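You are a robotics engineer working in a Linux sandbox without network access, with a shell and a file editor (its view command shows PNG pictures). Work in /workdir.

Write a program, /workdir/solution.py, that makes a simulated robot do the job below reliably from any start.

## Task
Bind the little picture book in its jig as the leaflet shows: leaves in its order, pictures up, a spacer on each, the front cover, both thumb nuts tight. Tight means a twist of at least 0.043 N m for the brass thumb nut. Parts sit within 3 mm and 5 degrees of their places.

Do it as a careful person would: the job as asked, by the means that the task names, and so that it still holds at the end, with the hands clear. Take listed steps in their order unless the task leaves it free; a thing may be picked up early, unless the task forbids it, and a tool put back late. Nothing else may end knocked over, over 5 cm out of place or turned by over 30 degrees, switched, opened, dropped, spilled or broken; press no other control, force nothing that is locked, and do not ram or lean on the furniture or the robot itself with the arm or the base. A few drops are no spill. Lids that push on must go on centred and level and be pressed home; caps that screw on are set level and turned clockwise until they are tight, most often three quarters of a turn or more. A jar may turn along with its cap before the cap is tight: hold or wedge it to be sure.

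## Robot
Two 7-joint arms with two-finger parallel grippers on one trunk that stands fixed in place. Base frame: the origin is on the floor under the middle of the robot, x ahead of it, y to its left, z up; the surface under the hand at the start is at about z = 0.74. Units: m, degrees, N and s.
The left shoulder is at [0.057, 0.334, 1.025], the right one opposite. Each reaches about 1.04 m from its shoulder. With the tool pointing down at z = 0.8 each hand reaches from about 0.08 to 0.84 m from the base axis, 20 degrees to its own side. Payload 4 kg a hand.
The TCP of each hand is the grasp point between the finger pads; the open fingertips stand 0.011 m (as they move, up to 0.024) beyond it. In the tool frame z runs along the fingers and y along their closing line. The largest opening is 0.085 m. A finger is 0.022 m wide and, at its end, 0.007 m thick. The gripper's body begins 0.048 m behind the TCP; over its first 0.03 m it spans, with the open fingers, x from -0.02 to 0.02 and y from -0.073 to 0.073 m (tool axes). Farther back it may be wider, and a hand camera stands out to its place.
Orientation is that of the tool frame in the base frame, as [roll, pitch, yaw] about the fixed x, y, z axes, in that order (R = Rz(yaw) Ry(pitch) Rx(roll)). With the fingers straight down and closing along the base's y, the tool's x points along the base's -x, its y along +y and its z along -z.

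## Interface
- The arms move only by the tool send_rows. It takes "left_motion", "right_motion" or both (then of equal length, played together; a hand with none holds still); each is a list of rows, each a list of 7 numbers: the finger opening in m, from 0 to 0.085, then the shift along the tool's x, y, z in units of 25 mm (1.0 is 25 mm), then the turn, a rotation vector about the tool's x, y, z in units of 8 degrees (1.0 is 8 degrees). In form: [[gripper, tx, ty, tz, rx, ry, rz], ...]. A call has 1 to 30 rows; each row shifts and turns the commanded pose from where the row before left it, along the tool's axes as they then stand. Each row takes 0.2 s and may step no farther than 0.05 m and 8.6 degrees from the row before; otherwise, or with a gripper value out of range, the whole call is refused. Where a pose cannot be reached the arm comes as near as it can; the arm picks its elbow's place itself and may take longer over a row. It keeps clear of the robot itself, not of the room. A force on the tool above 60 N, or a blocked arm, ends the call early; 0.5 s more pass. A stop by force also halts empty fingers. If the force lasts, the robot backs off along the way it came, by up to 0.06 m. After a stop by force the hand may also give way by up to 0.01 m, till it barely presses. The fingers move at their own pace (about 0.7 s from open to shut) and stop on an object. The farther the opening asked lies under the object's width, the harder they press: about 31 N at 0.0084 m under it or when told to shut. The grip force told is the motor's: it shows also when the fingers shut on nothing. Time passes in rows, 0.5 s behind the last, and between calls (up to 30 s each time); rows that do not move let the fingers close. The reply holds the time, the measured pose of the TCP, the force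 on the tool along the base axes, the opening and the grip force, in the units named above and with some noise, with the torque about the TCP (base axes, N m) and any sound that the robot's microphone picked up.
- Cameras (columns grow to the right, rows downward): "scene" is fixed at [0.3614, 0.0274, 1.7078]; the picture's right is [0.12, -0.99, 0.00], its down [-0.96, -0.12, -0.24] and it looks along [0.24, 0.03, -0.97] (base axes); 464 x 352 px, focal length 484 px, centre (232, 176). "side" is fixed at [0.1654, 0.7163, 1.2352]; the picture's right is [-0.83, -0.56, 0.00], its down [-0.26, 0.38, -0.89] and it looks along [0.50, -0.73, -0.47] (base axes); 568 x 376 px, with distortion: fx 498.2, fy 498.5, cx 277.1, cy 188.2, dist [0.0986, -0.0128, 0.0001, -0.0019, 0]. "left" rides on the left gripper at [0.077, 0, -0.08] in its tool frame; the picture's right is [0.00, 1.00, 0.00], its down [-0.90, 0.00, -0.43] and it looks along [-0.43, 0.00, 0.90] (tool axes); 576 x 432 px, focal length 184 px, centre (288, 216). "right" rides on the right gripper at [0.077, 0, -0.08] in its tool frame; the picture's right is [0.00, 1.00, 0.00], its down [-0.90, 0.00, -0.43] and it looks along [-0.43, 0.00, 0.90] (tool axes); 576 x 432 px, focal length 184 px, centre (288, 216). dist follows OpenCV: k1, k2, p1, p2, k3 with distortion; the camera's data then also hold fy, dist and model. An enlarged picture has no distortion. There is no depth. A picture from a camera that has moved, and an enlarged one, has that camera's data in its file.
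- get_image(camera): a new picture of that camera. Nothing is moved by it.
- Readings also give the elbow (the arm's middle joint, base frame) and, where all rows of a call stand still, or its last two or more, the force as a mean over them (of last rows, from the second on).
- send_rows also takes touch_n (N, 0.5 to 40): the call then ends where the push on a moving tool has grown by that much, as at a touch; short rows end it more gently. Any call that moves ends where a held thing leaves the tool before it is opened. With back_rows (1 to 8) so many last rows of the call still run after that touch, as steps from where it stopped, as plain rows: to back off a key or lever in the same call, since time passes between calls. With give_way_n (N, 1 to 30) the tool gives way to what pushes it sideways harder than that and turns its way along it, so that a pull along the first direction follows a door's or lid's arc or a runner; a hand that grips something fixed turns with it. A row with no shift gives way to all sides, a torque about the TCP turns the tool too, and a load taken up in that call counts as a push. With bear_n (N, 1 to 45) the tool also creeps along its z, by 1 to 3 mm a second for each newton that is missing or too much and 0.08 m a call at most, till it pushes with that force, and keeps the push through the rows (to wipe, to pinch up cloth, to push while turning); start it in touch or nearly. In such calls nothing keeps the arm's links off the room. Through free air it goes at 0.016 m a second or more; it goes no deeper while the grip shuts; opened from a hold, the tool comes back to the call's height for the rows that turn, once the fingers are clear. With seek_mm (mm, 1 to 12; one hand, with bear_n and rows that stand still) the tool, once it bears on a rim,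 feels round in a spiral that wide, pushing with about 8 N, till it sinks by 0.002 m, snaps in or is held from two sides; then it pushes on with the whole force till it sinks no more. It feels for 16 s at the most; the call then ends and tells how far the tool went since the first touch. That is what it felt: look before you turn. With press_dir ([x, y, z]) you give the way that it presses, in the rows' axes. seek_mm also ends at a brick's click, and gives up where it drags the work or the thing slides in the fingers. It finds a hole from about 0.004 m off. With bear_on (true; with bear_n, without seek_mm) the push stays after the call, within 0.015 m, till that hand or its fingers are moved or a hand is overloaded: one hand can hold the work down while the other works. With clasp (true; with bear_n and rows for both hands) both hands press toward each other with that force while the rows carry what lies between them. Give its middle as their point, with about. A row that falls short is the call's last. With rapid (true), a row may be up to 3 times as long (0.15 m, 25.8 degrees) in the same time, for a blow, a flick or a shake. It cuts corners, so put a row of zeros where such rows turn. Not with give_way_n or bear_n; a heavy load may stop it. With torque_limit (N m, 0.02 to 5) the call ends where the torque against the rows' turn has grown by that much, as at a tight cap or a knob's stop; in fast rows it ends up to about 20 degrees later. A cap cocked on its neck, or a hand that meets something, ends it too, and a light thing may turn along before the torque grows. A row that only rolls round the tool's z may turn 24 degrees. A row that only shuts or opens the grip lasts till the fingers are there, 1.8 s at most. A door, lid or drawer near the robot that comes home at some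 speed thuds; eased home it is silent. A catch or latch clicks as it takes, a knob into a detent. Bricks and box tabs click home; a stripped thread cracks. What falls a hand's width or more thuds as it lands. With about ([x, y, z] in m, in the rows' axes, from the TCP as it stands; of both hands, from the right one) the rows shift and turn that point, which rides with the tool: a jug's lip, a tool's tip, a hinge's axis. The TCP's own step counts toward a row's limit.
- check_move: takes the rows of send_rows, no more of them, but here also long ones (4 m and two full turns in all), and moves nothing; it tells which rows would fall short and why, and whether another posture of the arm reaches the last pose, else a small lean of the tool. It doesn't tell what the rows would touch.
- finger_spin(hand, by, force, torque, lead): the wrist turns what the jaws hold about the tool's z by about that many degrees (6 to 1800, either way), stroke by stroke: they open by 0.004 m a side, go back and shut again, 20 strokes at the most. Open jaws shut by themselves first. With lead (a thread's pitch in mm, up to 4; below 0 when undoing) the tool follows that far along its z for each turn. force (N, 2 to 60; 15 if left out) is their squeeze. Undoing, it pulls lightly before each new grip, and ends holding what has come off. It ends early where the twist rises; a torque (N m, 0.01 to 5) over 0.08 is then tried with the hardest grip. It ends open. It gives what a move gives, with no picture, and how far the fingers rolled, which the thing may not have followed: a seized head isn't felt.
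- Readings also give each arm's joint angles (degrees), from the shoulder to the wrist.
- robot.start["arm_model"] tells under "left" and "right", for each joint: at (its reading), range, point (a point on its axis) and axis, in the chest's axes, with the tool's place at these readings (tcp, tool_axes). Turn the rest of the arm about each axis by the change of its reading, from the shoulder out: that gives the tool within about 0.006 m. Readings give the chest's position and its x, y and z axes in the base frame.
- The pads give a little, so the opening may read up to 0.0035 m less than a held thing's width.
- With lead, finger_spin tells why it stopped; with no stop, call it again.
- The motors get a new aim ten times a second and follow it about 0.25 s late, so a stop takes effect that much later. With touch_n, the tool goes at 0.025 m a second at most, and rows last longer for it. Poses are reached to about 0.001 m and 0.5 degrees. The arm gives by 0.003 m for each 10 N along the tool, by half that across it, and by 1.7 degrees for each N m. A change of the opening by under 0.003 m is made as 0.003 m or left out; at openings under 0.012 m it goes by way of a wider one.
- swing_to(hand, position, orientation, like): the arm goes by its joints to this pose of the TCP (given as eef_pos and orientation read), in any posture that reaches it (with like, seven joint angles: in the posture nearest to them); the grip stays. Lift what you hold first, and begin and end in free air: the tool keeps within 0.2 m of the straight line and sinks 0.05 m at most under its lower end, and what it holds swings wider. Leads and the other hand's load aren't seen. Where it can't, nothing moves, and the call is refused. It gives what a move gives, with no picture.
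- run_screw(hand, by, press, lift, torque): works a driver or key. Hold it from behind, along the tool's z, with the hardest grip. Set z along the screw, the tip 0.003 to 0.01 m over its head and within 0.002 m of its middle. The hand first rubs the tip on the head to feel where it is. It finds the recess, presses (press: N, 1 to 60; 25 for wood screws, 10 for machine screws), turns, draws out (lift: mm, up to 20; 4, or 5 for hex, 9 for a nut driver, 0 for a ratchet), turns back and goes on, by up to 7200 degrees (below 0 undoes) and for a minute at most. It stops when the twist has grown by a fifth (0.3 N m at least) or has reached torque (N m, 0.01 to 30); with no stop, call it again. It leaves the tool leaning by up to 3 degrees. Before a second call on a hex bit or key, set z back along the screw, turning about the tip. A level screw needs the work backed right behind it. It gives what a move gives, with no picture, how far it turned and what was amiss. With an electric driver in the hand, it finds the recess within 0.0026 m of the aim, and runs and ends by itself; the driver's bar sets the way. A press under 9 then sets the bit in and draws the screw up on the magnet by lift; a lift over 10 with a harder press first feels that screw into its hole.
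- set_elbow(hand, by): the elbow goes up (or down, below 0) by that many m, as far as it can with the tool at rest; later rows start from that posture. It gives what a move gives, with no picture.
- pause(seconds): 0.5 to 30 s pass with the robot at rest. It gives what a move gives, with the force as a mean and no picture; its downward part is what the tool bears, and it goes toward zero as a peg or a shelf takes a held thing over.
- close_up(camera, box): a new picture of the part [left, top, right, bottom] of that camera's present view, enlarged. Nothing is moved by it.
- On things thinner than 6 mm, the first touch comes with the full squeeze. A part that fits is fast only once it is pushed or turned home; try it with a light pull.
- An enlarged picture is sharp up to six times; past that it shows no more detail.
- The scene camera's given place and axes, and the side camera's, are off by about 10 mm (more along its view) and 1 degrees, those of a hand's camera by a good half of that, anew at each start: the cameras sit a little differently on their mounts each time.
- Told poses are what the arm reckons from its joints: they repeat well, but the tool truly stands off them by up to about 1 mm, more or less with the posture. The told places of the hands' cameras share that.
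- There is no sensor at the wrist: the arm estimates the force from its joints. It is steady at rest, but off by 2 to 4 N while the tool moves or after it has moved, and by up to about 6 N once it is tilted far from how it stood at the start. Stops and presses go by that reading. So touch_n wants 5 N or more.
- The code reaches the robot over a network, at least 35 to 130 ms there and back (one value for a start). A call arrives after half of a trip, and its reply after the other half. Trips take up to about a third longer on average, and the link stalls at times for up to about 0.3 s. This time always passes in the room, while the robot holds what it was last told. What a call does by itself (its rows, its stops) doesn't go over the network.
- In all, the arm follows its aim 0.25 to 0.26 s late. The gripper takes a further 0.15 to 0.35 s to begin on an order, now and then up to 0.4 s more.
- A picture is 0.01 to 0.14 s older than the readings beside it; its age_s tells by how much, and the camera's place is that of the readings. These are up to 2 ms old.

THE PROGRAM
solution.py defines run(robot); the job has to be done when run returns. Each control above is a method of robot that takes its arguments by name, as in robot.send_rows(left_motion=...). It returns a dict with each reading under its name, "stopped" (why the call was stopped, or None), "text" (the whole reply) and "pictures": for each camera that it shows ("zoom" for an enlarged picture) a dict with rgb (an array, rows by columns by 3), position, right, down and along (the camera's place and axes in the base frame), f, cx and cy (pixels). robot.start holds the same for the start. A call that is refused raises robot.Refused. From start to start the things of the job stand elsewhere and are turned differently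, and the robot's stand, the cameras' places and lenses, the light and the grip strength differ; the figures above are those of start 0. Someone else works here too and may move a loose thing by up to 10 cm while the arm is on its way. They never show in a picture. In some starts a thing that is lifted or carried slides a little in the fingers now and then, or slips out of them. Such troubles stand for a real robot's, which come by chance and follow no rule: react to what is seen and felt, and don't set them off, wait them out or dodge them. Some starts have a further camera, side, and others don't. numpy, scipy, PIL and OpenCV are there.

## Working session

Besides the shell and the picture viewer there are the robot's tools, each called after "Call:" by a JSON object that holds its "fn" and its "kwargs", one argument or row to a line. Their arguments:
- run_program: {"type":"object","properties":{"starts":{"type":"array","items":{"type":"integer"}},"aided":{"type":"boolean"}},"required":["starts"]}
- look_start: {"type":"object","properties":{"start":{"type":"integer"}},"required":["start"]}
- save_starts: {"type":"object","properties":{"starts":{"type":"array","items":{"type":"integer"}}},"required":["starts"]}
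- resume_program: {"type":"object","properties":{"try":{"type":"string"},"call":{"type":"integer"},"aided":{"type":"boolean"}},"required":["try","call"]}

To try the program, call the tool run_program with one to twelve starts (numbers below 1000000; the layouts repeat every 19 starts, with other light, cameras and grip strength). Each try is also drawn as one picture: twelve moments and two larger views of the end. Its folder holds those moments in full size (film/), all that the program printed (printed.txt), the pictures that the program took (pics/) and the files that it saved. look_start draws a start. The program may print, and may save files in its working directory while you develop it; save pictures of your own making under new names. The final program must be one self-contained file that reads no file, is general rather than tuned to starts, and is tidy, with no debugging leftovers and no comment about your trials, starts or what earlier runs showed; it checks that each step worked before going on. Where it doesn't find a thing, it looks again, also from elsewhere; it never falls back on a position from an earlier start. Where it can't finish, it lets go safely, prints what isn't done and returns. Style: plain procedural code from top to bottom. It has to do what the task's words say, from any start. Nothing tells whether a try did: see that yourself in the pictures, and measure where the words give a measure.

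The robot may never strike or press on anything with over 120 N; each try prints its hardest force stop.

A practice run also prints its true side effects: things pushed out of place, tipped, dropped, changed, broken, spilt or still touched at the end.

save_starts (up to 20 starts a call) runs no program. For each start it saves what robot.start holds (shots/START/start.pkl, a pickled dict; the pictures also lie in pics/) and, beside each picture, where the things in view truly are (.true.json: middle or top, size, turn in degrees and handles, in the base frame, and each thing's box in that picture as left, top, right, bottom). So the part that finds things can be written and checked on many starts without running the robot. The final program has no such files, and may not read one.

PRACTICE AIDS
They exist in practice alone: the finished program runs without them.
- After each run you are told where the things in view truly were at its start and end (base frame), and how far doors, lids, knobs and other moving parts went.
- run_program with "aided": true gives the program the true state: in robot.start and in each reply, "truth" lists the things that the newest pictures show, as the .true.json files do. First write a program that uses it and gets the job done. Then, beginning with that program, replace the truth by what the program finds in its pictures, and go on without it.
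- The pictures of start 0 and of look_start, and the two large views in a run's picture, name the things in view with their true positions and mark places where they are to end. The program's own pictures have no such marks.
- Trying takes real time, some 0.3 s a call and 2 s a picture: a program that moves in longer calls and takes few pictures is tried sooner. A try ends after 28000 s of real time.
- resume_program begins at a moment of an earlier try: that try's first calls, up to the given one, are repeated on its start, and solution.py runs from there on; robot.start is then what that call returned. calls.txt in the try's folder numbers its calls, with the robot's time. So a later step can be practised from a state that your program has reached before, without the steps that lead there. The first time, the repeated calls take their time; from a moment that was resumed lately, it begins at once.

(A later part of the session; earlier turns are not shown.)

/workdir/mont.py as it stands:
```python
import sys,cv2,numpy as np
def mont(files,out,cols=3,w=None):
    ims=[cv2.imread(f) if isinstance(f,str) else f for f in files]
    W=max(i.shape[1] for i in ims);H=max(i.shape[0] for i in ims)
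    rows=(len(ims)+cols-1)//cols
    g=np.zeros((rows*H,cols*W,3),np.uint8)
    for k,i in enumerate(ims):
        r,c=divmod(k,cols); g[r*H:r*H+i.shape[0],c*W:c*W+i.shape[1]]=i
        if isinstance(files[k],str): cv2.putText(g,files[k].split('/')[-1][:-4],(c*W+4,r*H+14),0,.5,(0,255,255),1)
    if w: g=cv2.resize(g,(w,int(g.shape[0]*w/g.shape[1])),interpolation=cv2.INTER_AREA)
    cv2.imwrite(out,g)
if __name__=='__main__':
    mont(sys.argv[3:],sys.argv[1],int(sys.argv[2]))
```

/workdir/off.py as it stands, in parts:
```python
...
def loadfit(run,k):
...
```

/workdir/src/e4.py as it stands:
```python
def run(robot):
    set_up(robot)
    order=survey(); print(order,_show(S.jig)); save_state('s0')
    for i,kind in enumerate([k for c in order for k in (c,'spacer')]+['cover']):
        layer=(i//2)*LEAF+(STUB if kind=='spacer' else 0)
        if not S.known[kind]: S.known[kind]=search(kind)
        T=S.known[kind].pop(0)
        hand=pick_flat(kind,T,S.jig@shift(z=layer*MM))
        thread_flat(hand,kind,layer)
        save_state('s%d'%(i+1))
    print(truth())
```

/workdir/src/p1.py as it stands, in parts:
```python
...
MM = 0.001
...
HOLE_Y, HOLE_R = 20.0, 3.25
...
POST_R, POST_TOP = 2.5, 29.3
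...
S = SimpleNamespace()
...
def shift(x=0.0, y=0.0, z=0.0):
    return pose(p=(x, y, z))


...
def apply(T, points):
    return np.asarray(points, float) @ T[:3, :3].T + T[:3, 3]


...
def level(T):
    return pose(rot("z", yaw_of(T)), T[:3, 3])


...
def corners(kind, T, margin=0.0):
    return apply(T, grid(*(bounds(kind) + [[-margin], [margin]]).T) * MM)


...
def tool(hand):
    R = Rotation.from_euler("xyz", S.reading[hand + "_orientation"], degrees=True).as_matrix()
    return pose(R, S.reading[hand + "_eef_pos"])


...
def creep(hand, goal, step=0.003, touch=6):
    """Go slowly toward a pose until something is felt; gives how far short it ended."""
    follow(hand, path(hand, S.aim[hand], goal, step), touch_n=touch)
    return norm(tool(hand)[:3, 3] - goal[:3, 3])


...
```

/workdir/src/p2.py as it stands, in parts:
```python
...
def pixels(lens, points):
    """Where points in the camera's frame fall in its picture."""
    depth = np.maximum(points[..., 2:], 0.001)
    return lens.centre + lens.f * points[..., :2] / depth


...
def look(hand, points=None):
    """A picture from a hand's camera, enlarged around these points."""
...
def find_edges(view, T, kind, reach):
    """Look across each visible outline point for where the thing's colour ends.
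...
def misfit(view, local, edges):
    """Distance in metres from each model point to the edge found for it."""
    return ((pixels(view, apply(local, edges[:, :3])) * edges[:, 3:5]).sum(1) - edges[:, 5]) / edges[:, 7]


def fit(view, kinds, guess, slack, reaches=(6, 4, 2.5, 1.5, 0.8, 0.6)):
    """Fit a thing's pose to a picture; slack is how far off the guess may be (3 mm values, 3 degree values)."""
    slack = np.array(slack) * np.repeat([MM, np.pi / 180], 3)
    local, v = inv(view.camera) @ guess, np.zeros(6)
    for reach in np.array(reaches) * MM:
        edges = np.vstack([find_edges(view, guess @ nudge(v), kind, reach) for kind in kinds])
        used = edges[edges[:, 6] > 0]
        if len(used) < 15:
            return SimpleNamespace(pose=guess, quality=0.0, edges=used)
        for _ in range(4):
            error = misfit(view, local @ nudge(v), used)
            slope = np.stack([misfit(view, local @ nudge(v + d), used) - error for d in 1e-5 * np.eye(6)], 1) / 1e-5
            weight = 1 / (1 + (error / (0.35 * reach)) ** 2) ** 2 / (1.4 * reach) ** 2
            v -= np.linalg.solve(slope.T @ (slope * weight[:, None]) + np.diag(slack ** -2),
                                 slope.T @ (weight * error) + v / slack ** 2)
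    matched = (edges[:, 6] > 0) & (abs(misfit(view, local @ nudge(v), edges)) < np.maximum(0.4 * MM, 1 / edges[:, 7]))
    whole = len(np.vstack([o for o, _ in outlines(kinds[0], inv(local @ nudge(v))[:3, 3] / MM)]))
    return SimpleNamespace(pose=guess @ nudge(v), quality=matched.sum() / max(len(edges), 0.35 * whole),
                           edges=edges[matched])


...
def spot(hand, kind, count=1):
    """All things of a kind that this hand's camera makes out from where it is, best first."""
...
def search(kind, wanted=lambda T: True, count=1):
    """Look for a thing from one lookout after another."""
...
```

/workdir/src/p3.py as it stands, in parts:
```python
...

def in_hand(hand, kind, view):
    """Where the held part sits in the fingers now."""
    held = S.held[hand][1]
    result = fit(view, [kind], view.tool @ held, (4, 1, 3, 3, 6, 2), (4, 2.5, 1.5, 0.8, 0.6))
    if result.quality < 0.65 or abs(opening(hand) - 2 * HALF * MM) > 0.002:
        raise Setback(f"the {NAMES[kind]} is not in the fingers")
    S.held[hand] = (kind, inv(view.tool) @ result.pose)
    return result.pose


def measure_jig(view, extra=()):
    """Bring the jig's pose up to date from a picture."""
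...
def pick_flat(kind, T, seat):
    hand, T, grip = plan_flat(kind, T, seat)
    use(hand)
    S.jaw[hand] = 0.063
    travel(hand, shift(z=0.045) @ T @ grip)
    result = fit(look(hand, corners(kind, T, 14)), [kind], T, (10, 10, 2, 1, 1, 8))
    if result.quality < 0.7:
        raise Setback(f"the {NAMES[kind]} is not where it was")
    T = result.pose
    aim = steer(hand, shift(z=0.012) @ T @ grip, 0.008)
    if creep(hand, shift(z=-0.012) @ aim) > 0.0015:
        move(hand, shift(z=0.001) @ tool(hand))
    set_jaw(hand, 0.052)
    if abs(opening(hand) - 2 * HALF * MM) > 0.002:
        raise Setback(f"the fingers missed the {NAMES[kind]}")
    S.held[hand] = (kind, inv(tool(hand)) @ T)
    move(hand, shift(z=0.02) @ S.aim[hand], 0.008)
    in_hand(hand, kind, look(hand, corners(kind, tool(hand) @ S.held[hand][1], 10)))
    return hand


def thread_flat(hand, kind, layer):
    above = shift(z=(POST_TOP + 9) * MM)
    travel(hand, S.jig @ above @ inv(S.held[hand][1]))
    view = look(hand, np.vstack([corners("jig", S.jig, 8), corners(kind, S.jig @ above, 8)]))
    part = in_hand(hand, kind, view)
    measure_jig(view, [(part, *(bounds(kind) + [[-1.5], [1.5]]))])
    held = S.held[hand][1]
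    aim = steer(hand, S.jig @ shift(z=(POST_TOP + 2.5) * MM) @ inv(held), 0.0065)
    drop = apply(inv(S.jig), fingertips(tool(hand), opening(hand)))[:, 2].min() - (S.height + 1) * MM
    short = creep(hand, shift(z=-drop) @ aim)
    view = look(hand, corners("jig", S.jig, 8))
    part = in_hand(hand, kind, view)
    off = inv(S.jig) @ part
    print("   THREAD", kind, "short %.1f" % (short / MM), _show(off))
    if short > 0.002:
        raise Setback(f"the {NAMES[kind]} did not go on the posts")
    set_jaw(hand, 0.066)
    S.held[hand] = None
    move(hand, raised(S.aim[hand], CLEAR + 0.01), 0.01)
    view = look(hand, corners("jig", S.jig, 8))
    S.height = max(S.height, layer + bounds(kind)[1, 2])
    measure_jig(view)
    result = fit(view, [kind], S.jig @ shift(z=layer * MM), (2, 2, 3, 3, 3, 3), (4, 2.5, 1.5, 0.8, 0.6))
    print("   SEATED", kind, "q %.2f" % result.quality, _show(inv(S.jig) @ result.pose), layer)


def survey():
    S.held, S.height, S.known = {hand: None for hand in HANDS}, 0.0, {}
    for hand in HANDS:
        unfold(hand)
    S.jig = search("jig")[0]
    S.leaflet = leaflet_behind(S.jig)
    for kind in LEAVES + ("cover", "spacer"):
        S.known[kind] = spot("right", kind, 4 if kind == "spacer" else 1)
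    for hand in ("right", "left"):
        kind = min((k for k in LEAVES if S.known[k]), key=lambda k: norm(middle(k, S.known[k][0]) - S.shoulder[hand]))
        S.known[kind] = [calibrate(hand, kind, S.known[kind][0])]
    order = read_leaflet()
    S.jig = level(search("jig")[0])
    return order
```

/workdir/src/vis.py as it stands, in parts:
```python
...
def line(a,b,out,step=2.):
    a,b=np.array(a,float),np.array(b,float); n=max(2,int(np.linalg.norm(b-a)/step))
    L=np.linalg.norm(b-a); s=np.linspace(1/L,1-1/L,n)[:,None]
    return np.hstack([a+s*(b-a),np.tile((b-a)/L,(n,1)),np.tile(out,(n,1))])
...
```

```bash
cd /workdir && python3 mont.py v/a.png 3 runs/007_start0/fits/{043,044,046,049,051,053,057,063,065}.jpg
```

```text
(no output)
```

View /workdir/v/a.png

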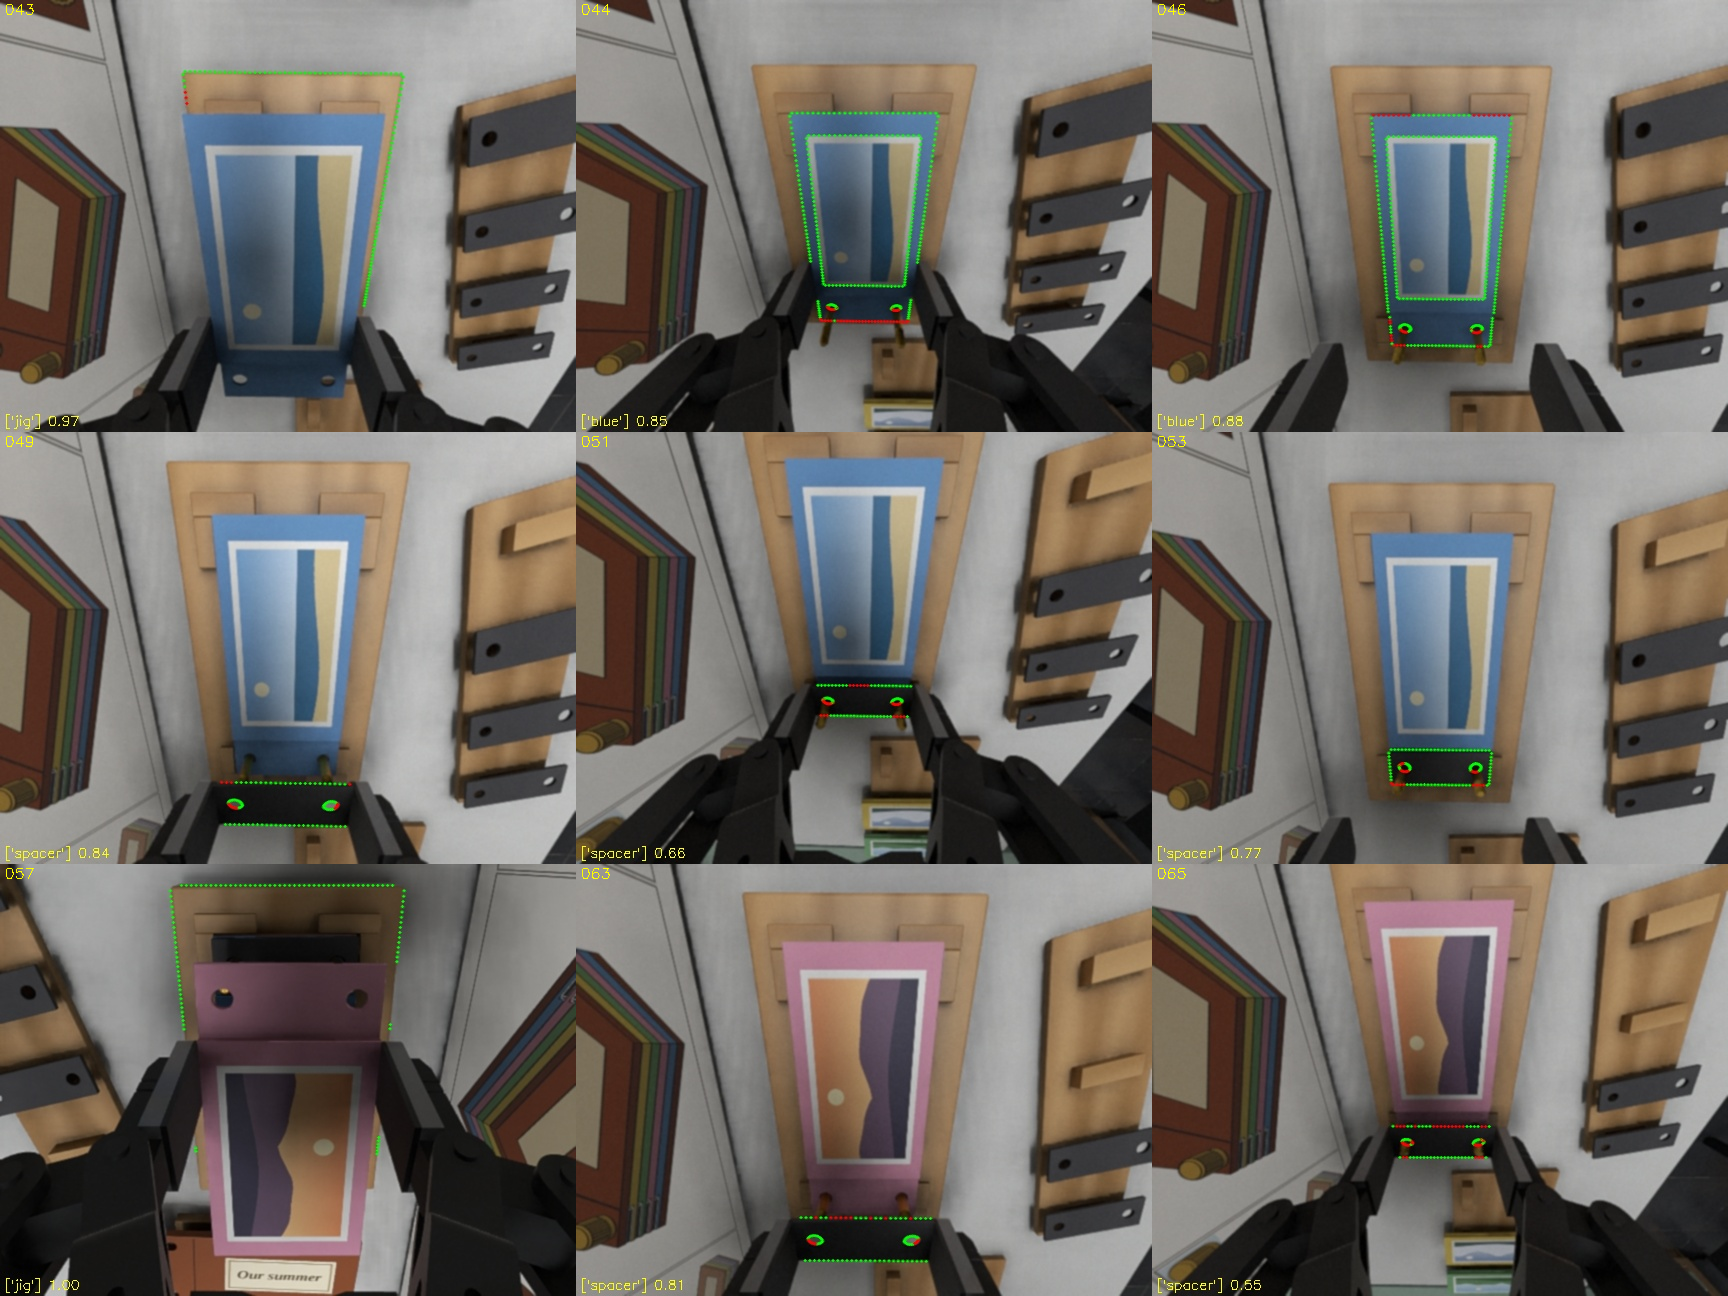

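```bash
cd /workdir && python3 - <<'EOF'
exec(open('/workdir/off.py').read())
tiles=[]
for k in (48,49,51,53,61,62,63,65):
    view,kinds,guess,slack,a,res=loadfit('007_start0',k)
    uv=pixels(view,apply(inv(view.camera),corners('spacer',res,6)))
    c=(uv.min(0)+uv.max(0))/2; w=(uv.max(0)-uv.min(0))[0]
    s=860/w
    M=np.array([[s,0,430-s*c[0]],[0,s,170-s*c[1]]])
    im=cv2.warpAffine(np.clip(view.image,0,255),M,(860,340),flags=cv2.INTER_CUBIC)
    im=(np.clip(im/255,0,1)**.6*255).astype(np.uint8)[:,:,::-1].copy()
    m=find_edges(view,res,'spacer',.6*MM); L=inv(view.camera)@res; e=misfit(view,L,m); uv=pixels(view,apply(L,m[:,:3]))
    for p,x,row in zip(uv,e,m):
        q=p-row[3:5]*x*row[7]; a=(M@np.r_[p,1]).astype(int); b=(M@np.r_[q,1]).astype(int)
        cv2.circle(im,tuple(a),2,(0,255,0) if row[6] else (0,0,255),-1); cv2.line(im,tuple(a),tuple(b),(255,255,0),1)
    cv2.putText(im,str(k),(4,14),0,.5,(0,255,255),1); tiles.append(im)
cv2.imwrite('v/a.png',np.vstack([np.hstack(tiles[i:i+2]) for i in range(0,8,2)]))
EOF
```

```text
(no output)
```

View /workdir/v/a.png

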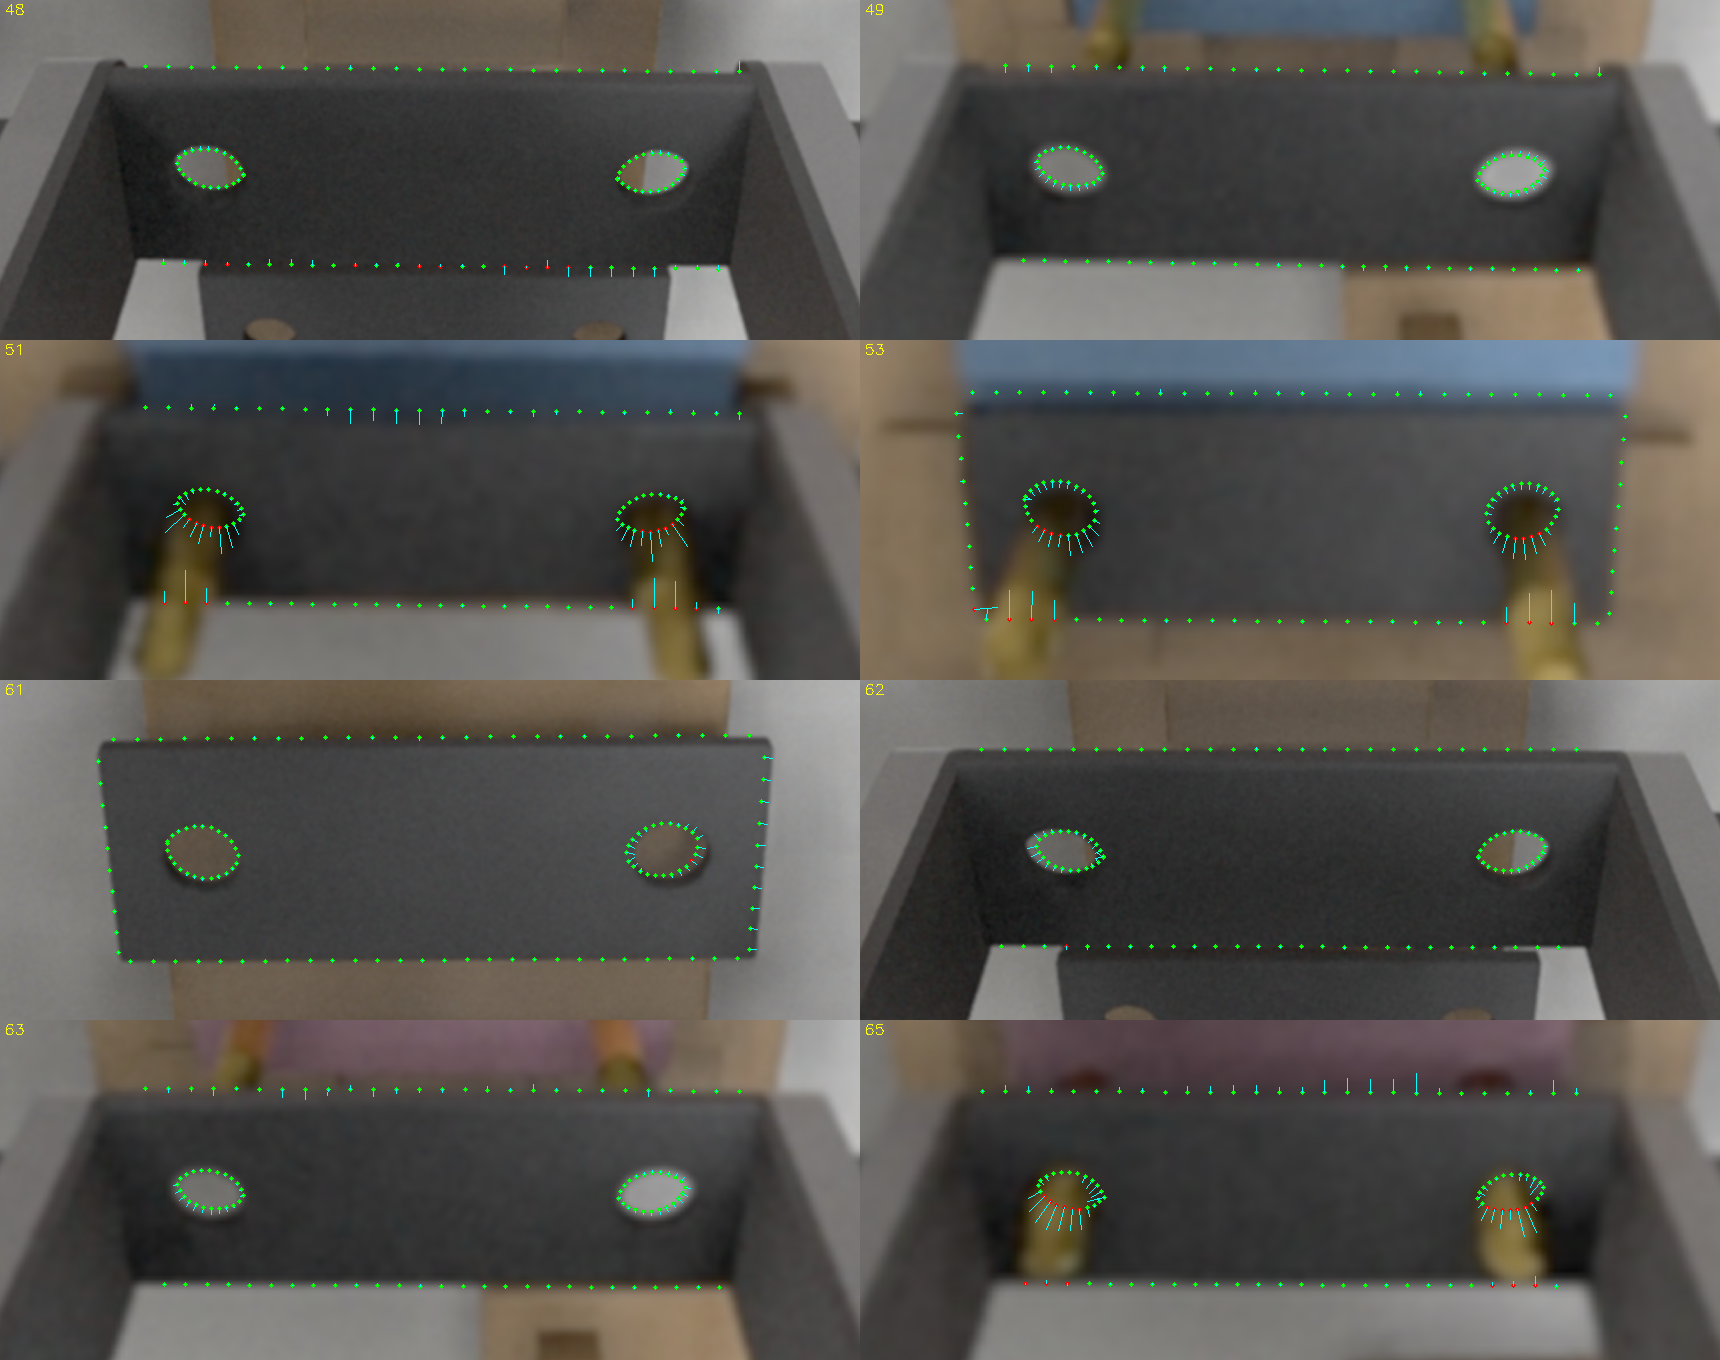

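```bash
cd /workdir && python3 - <<'EOF'
s=open('src/p3.py').read()
s=s.replace('''def in_hand(hand, kind, view):
    """Where the held part sits in the fingers now."""
    held = S.held[hand][1]
''','''def posts():
    return [(S.jig, (-3, y - 3, 0), (3, y + 3, POST_TOP)) for y in (-HOLE_Y, HOLE_Y)]


def in_hand(hand, kind):
    """Where the held part sits in the fingers now."""
    held = S.held[hand][1]
    view = look(hand, corners(kind, tool(hand) @ held, 10))
    view.blockers += posts()
''')
s=s.replace('''    in_hand(hand, kind, look(hand, corners(kind, tool(hand) @ S.held[hand][1], 10)))
''','''    in_hand(hand, kind)
''')
s=s.replace('''    view = look(hand, np.vstack([corners("jig", S.jig, 8), corners(kind, S.jig @ above, 8)]))
    part = in_hand(hand, kind, view)
    measure_jig(view, [''','''    part = in_hand(hand, kind)
    measure_jig(look(hand, corners("jig", S.jig, 8)), [''')
s=s.replace('''    view = look(hand, corners("jig", S.jig, 8))
    part = in_hand(hand, kind, view)
    off = inv''','''    if short > 0.002:
        short = creep(hand, shift(z=-drop) @ aim, 0.002, 8)
    part = in_hand(hand, kind)
    off = inv''')
s=s.replace('''    measure_jig(view)
    result =''','''    measure_jig(view)
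    view = look(hand, corners(kind, S.jig @ shift(z=layer * MM), 10))
    view.blockers += posts()
    result =''')
s=s.replace("(10, 10, 2, 1, 1, 8)","(10, 10, 5, 1, 1, 8)").replace("result.quality < 0.65 or abs(opening","result.quality < 0.5 or abs(opening")
s=s.replace('''    S.jig = level(search("jig")[0])
''','''    S.jig = level(search("jig")[0])
    S.known["spacer"] = spot("right", "spacer", 4)
''')
open('src/p3.py','w').write(s)
s=open('src/p2.py').read()
s=s.replace("weight = 1 / (1 + (error / (0.35 * reach)) ** 2) ** 2 / (1.4 * reach) ** 2","weight = 1 / (1 + (error / max(0.35 * reach, 0.4 * MM)) ** 2) ** 2 / (1.4 * reach) ** 2")
open('src/p2.py','w').write(s)
EOF
cat src/p1.py src/p2.py src/p3.py src/dbg.py src/e4.py > solution.py
```

```text
(no output)
```

Call:
{"fn": "run_program", "kwargs": {
  "starts": [0,15],
  "aided": true
}}

```text
start 0: the program crashed; ended at 164 s after 157 calls; force stops 0; side effects: mini leaf pink is still touched; picture: runs/008_start0/film.png
truly, at the start (base frame, m): blue picture leaf middle [0.604, 0.179, 0.756], turned 2.0 degrees; card spacer middle [0.52, 0.11, 0.755], turned -76.0 degrees; pink picture leaf middle [0.637, -0.179, 0.756], turned -3.0 degrees; card spacer middle [0.531, 0.068, 0.755], turned -76.0 degrees; green picture leaf middle [0.598, 0.339, 0.756], turned 2.0 degrees; card spacer middle [0.542, 0.025, 0.755], turned -76.0 degrees; yellow picture leaf middle [0.601, 0.259, 0.756], turned 2.0 degrees; card spacer middle [0.553, -0.018, 0.755], turned -76.0 degrees; front cover middle [0.642, -0.099, 0.756], turned -3.0 degrees; brass thumb nut middle [0.553, -0.082, 0.746], turned 14.0 degrees; brass thumb nut middle [0.483, -0.136, 0.746], turned 113.0 degrees; long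 leaf rest middle [0.601, 0.259, 0.747], turned -88.0 degrees; blue pen barrel middle [0.518, -0.373, 0.794], turned -90.0 degrees; red pen barrel middle [0.56, -0.373, 0.794], turned -90.0 degrees; blue tape gun middle [0.479, 0.539, 0.769], turned 10.0 degrees; purple pen barrel middle [0.602, -0.373, 0.794], turned -90.0 degrees
truly, at the end (base frame, m): blue picture leaf middle [0.661, 0.041, 0.764], turned -90.0 degrees; card spacer middle [0.52, 0.11, 0.755], turned -76.0 degrees; pink picture leaf middle [0.661, 0.04, 0.783], turned -90.0 degrees; card spacer middle [0.531, 0.068, 0.755], turned -76.0 degrees; green picture leaf middle [0.598, 0.339, 0.756], turned 2.0 degrees; card spacer middle [0.542, 0.025, 0.755], turned -76.0 degrees; yellow picture leaf middle [0.601, 0.259, 0.756], turned 2.0 degrees; card spacer middle [0.661, 0.088, 0.765], turned -90.0 degrees; front cover middle [0.642, -0.099, 0.756], turned -3.0 degrees; brass thumb nut middle [0.553, -0.082, 0.746], turned 14.0 degrees; brass thumb nut middle [0.483, -0.136, 0.746], turned 113.0 degrees; back cover middle [0.66, 0.041, 0.775], turned -90.0 degrees; binding jig middle [0.66, 0.04, 0.751], turned -90.0 degrees; spacer rest middle [0.537, 0.046, 0.747], turned -76.0 degrees; binding leaflet middle [0.832, -0.002, 0.873], turned -91.0 degrees; short leaf rest middle [0.64, -0.139, 0.747], turned -93.0 degrees
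0.3, -0.7, -0.7] Tz -0.19 w 0.0559 17.9 q [ -5  61 -44  70  40  67 136]  
 153.6 #148 fit062 ['pink'] q 0.99 n 182 (590.6 -176.1 773.7|0.1 0.3 177.0) d (-0.1 0.7 0.2|0.2 0.1 0.2)
 154.7 #149   mv r 2 (614.2 -178.0 826.4|-179.9 -3.8 176.6) err [-0.35 -0.27  0.05] F [-1.0, -1.5, 0.7] Tz -0.12 w 0.0559 18.0 q [ -6  58 -45  69  38  71 138]  
 157.4 #150   mv r 11 (660.0 62.7 827.4|180.0 -4.1 89.8) err [0.34 0.17 1.03] F [0.0, -1.0, 0.7] Tz 0.0 w 0.0559 18.1 q [ 27  71 -26  27  21  82  52]  
 158.2 #151   mv r 1 (660.2 62.0 817.6|180.0 -4.2 90.0) err [ 0.54 -0.53  0.49] F [-0.3, 0.0, 1.7] Tz 0.06 w 0.0559 17.6 q [ 26  71 -26  28  21  80  52]  
 158.2 #152 fit063 ['pink'] q 0.96 n 179 (660.2 87.0 800.2|0.3 -0.3 90.3) d (0.2 -0.0 0.2|0.3 -0.1 -0.0)
 158.2 #153 fit064 ['jig'] q 0.97 n 92 (660.2 86.6 761.2|-0.0 -0.1 90.1) d (-0.7 -0.3 -0.4|-0.0 0.0 -0.0)
 159.1 #154   mv r 1 (660.1 61.0 817.2|180.0 -4.2 90.0) err [ 0.24 -0.63  0.61] F [-0.3, -0.8, 0.3] Tz 0.08 w 0.0559 17.5 q [ 26  71 -26  29  21  80  52]  
 160.3 #155   mv r 3 (660.4 60.9 811.1|179.5 -4.3 89.5) err [ 0.54 -0.73  1.01] F [0.0, 0.0, -0.1] Tz 0.01 w 0.0559 18.2 q [ 26  71 -26  31  22  78  51]  
 162.1 #156   mv r 9 (659.9 61.9 798.5|179.5 -4.3 89.5) err [ 0.54 -0.38 12.97] F [-1.0, -0.2, 2.7] Tz 0.06 w 0.0559 18.0 q [ 26  72 -26  32  22  77  51] {'touch_n': 6} stopped in row 6 (right hand): the force on the tool changed by as much as was asked; the commanded pose now lies on the row's line, as far along as t
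 163.6 #157   mv r 7 (660.6 61.8 798.2|179.5 -4.2 89.9) err [ 1.24 -0.48 12.67] F [-1.4, -0.5, 1.8] Tz -0.02 w 0.0559 17.7 q [ 26  72 -26  31  22  77  51] {'touch_n': 8} stopped in row 5 (right hand): the force on the tool changed by as much as was asked; the commanded pose now lies on the row's line, as far along as t
 163.6 #158 fit065 ['pink'] q 0.99 n 155 (661.0 87.0 781.2|-0.7 -1.5 90.2) d (-0.0 -0.0 0.4|-0.5 -1.1 -0.0)
   THREAD pink short 12.7 (0.4 -0.8 20.1|-0.6 -1.4 0.1)
Traceback (most recent call last):
  File "solution.py", line 853, in run
    thread_flat(hand,kind,layer)
    ~~~~~~~~~~~^^^^^^^^^^^^^^^^^
  File "solution.py", line 779, in thread_flat
    raise Setback(f"the {NAMES[kind]} did not go on the posts")
<run_path>.Setback: the pink leaf did not go on the posts

start 15: the program crashed; ended at 86 s after 85 calls; force stops 0; side effects: none; picture: runs/008_start15/film.png
truly, at the start (base frame, m): blue picture leaf middle [0.678, 0.086, 0.756], turned -11.0 degrees; card spacer middle [0.651, -0.002, 0.755], turned -88.0 degrees; pink picture leaf middle [0.754, -0.283, 0.756], turned 10.0 degrees; card spacer middle [0.653, -0.046, 0.755], turned -88.0 degrees; green picture leaf middle [0.71, 0.243, 0.756], turned -11.0 degrees; card spacer middle [0.654, -0.09, 0.755], turned -88.0 degrees; yellow picture leaf middle [0.694, 0.164, 0.756], turned -11.0 degrees; card spacer middle [0.656, -0.134, 0.755], turned -88.0 degrees; front cover middle [0.74, -0.204, 0.756], turned 10.0 degrees; brass thumb nut middle [0.592, -0.13, 0.746], turned -169.0 degrees; brass thumb nut middle [0.638, -0.241, 0.746], turned 115.0 degrees; long leaf rest middle [0.694, 0.164, 0.747], turned -101.0 degrees; blue pen barrel middle [0.618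, -0.473, 0.794], turned -90.0 degrees; red pen barrel middle [0.66, -0.473, 0.794], turned -90.0 degrees; blue tape gun middle [0.579, 0.439, 0.769], turned 10.0 degrees; red pen refill middle [0.618, -0.519, 0.806], turned -90.0 degrees
truly, at the end (base frame, m): blue picture leaf middle [0.678, 0.086, 0.756], turned -11.0 degrees; card spacer middle [0.651, -0.002, 0.755], turned -88.0 degrees; pink picture leaf middle [0.754, -0.283, 0.756], turned 10.0 degrees; card spacer middle [0.653, -0.046, 0.755], turned -88.0 degrees; green picture leaf middle [0.71, 0.243, 0.756], turned -11.0 degrees; card spacer middle [0.654, -0.09, 0.755], turned -88.0 degrees; yellow picture leaf middle [0.694, 0.164, 0.756], turned -11.0 degrees; card spacer middle [0.656, -0.134, 0.755], turned -88.0 degrees; front cover middle [0.74, -0.204, 0.756], turned 10.0 degrees; brass thumb nut middle [0.592, -0.13, 0.746], turned -169.0 degrees; brass thumb nut middle [0.638, -0.241, 0.746], turned 115.0 degrees; spacer rest middle [0.653, -0.068, 0.747], turned -88.0 degrees; back cover middle [0.76, -0.06, 0.775], turned -90.0 degrees; binding jig middle [0.76, -0.06, 0.751], turned -90.0 degrees; long leaf rest middle [0.694, 0.164, 0.747], turned -101.0 degrees; blue tape gun middle [0.579, 0.439, 0.769], turned 10.0 degrees
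truly, parts that move: brown carton right bottom flap turns from 90 (shut) to 0 (open) degrees: -0 at the start, -0 to -0 on the way, -0 at the end
 72.4 #71   mv l 3 (672.8 249.4 933.6|179.9 0.1 64.8) err [-0.06  0.21 -0.05] F [-0.2, 0.1, -0.2] Tz 0.1 w 0.0852 0.0 q [ 15  48  18  55 -13  79 -65]  
  75.5 #72   mv l 13 (699.1 -29.3 1069.9|-179.8 -37.8 0.0) err [ 0.21 -0.77 -0.1 ] F [-0.1, -2.1, -0.6] Tz 0.24 w 0.0852 0.0 q [ 46  39  16  58  15  53 -42]  
  80.2 #74   mv l 19 (359.6 399.5 1010.2|-179.9 -0.2 -49.8) err [-0.4 -0.5  0.2] F [-1.1, -0.9, 0.0] Tz 0.03 w 0.0852 0.0 q [ -7   2   7 111   0  66  64]  
  84.1 #75   mv r 17 (580.0 -49.4 979.0|179.9 -0.3 -179.9) err [ 0.   0.6 -1. ] F [0.7, -1.2, 0.0] Tz 0.09 w 0.0852 0.1 q [  6  55 -65  56  48  93 126]  
  84.1 #77 fit034 ['jig'] q 0.90 n 215 (762.0 -12.7 761.9|2.2 -0.3 90.5) d (0.3 -4.5 -0.1|2.2 -0.3 0.5)
  84.1 #77 fit035 ['posts'] q 0.61 n 56 (761.4 -12.4 761.3|2.2 -0.3 90.5) d (0.3 0.6 -0.7|-0.0 0.0 -0.0)
  84.1 #78 fit036 ['jig'] q 0.90 n 214 (762.9 -106.7 761.4|-2.1 0.3 -89.5) d (-0.3 5.4 -0.6|-2.1 0.3 0.5)
  84.1 #78 fit037 ['posts'] q 0.00 n 3 (762.9 -106.7 761.4|-2.1 0.3 -89.5) d (0.0 0.0 0.0|0.0 0.0 -0.0)
  84.1 #80 fit038 ['spacer'] q 0.88 n 110 (660.0 -136.2 747.5|-0.4 -0.1 92.6) d (-2.7 -6.0 -6.3|-0.4 -0.1 2.6)
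  84.1 #81 fit039 ['spacer'] q 0.91 n 115 (651.4 -2.1 754.3|0.0 -0.1 92.1) d (-0.6 -1.9 0.5|0.0 -0.1 2.1)
  84.1 #82 fit040 ['spacer'] q 0.92 n 116 (657.8 -91.0 748.5|-0.3 0.0 92.3) d (-1.0 -5.3 -5.3|-0.3 0.0 2.3)
  84.1 #83 fit041 ['spacer'] q 0.94 n 117 (652.7 -46.1 755.0|0.2 -0.0 92.0) d (0.4 -1.7 1.2|0.2 -0.0 2.0)
  84.1 #84 fit042 ['spacer'] q 0.06 n 8 (532.6 -97.9 754.1|-0.0 0.0 0.1) d (-1.4 -0.4 0.3|-0.0 0.0 0.1)
  84.1 #85 fit043 ['spacer'] q 0.26 n 34 (537.8 -117.9 754.2|0.0 -0.0 0.3) d (3.8 -0.9 0.4|0.0 -0.0 0.3)
  84.1 #86 fit044 ['spacer'] q 0.26 n 34 (537.7 -77.9 754.1|0.0 -0.0 0.2) d (3.7 0.1 0.3|0.0 -0.0 0.2)
['blue', 'pink', 'green', 'yellow'] (762.0 -12.7 761.9|0.0 0.0 90.5)
  84.1 #86 STATE s0
Traceback (most recent call last):
  File "solution.py", line 852, in run
    hand=pick_flat(kind,T,S.jig@shift(z=layer*MM))
  File "solution.py", line 744, in pick_flat
    hand, T, grip = plan_flat(kind, T, seat)
                    ~~~~~~~~~^^^^^^^^^^^^^^^
  File "solution.py", line 706, in plan_flat
    raise Setback(f"the {NAMES[kind]} is out of reach")
<run_path>.Setback: the blue leaf is out of reach
```

```bash
cd /workdir && ls runs/002_start0/pics | wc -l; ls runs/003_start13/pics runs/004_start13/pics runs/005_start13/pics | head -120 | tr '\n' ' '; ls v; python3 mont.py v/a.png 6 $(ls runs/003_start13/pics/*zoom.png runs/002_start0/pics/*zoom.png | head -30)
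```

```text
36
runs/003_start13/pics: 000_left.json 000_left.png 000_right.json 000_right.png 000_scene.json 000_scene.png 000_side.json 000_side.png  runs/004_start13/pics: 000_left.json 000_left.png 000_right.json 000_right.png 000_scene.json 000_scene.png 000_side.json 000_side.png 046_left.json 046_left.png 047_left.json 047_left.png 048_zoom.json 048_zoom.png 051_left.json 051_left.png 052_side.json 052_side.png 053_zoom.json 053_zoom.png 056_side.json 056_side.png 057_zoom.json 057_zoom.png 058_left.json 058_left.png 059_zoom.json 059_zoom.png 062_left.json 062_left.png 063_left.json 063_left.png 064_zoom.json 064_zoom.png 068_left.json 068_left.png 070_left.json 070_left.png 071_left.json 071_left.png 072_zoom.json 072_zoom.png 073_side.json 073_side.png 074_zoom.json 074_zoom.png 075_side.json 075_side.png 076_scene.json 076_scene.png  runs/005_start13/pics: 000_left.json 000_left.png 000_right.json 000_right.png 000_scene.json 000_scene.png 000_side.json 000_side.png 006_left.json 006_left.png 007_zoom.json 007_zoom.png 009_left.json 009_left.png 010_zoom.json 010_zoom.png 013_left.json 013_left.png 014_zoom.json 014_zoom.png 016_left.json 016_left.png 017_zoom.json 017_zoom.png 020_left.json 020_left.png 021_zoom.json 021_zoom.png 023_left.json 023_left.png 024_zoom.json 024_zoom.png 027_left.json 027_left.png 028_zoom.json 028_zoom.png 030_left.json 030_left.png 031_zoom.json 031_zoom.png 034_left.json 034_left.png 035_zoom.json 035_zoom.png 037_left.json 037_left.png 038_zoom.json 038_zoom.png 062_left.json 062_left.png 063_zoom.json 063_zoom.png 064_left.json 064_left.png 065_zoom.json 065_zoom.png 067_left.json a.png
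b.png
c.png
scenes0.png
scenes1.pngls: cannot access 'runs/003_start13/pics/*zoom.png': No such file or directory
```

View /workdir/v/a.png

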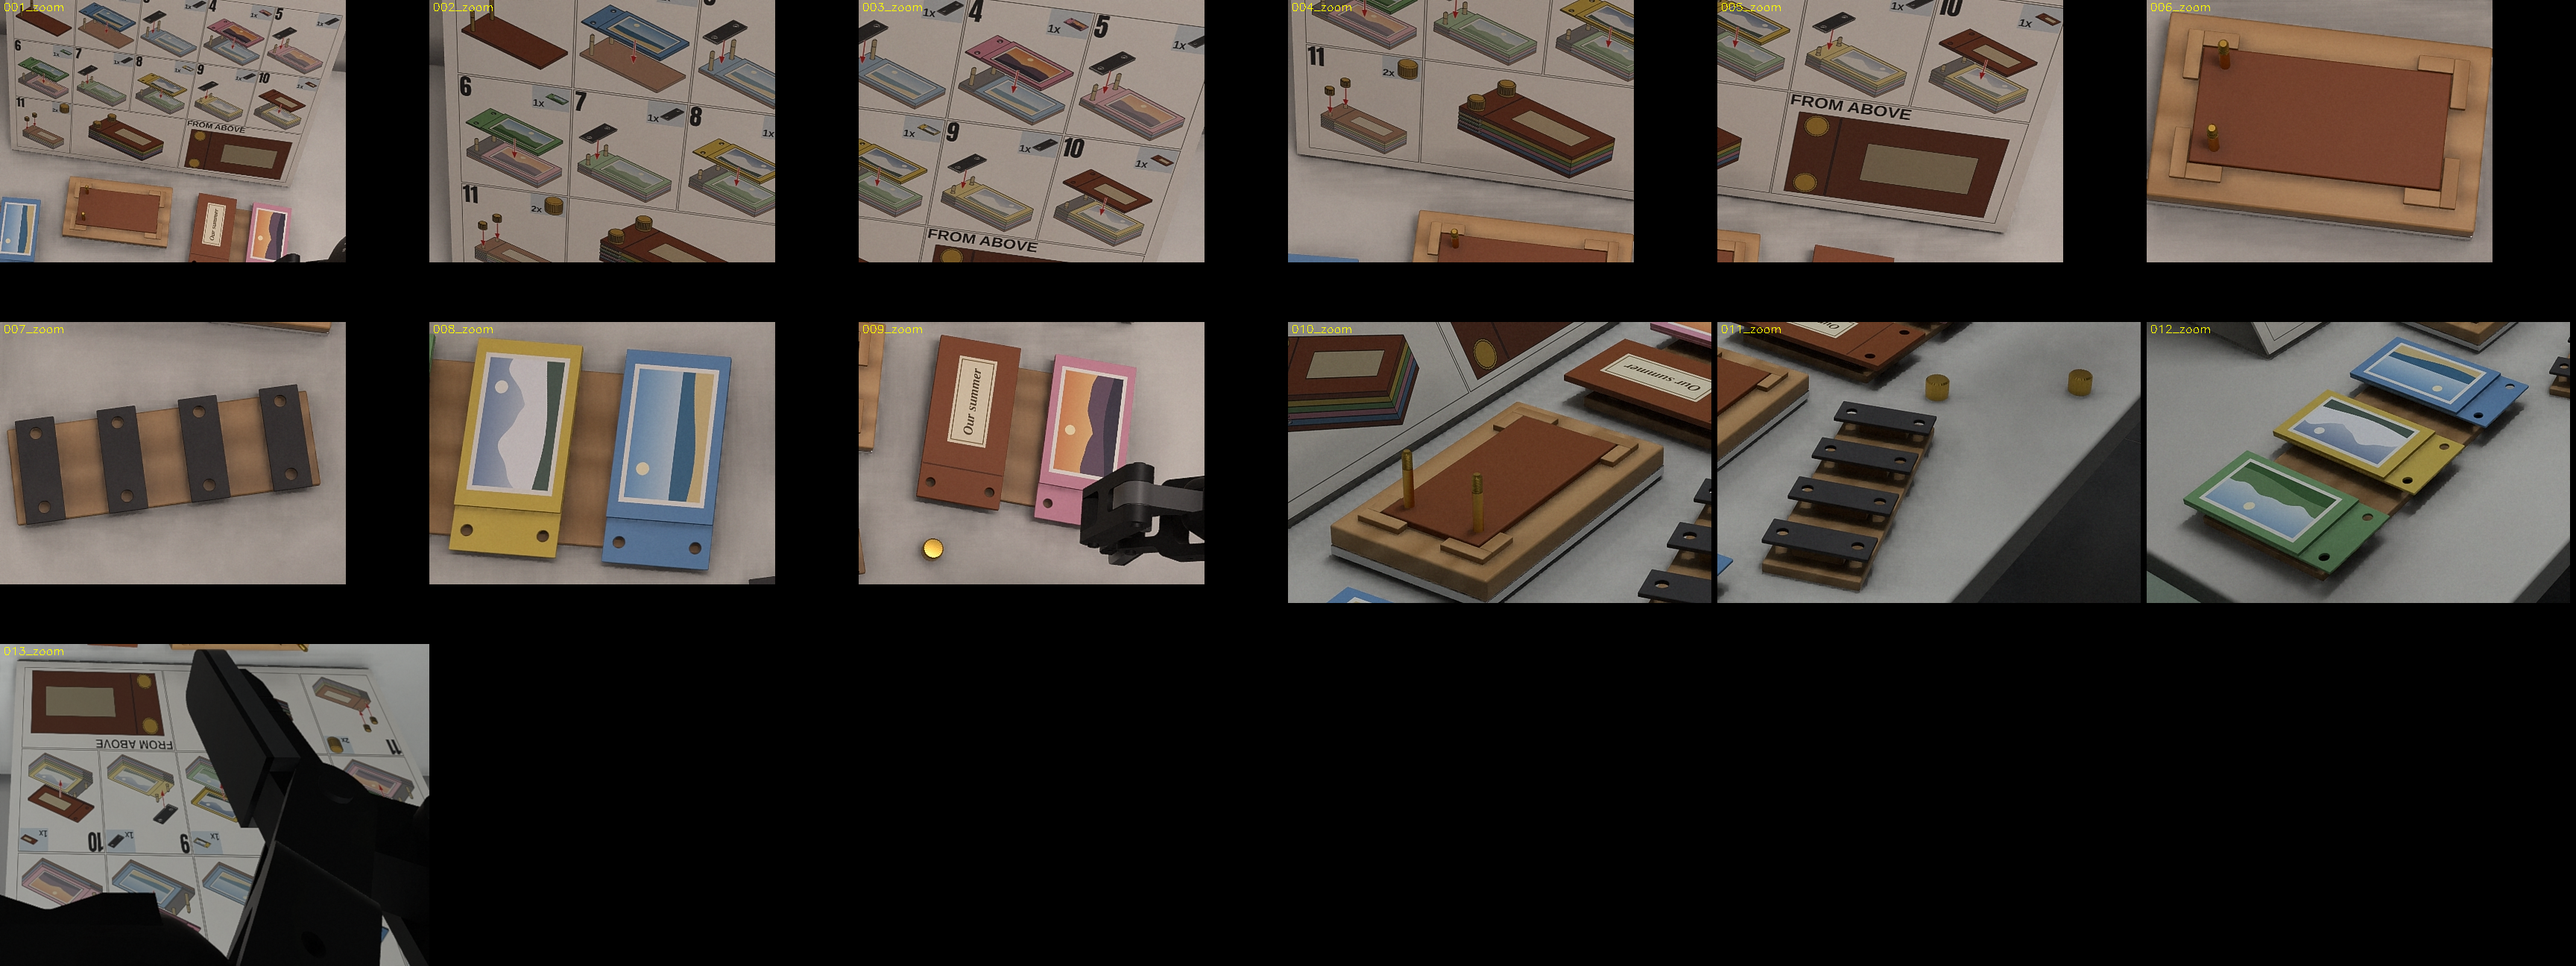

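```bash
cd /workdir && python3 - <<'EOF'
import cv2,numpy as np,glob
a=cv2.imread('runs/002_start0/pics/010_zoom.png')[150:300,130:290]
a=cv2.resize(a,None,fx=6,fy=6,interpolation=cv2.INTER_CUBIC)
a=(np.clip(a/255*1.5,0,1)**.8*255).astype(np.uint8)
cv2.imwrite('v/b.png',a)
EOF
python3 mont.py v/a.png 4 runs/004_start13/pics/*zoom.png $(ls runs/005_start13/pics/*zoom.png | tail -9)
```

```text
(no output)
```

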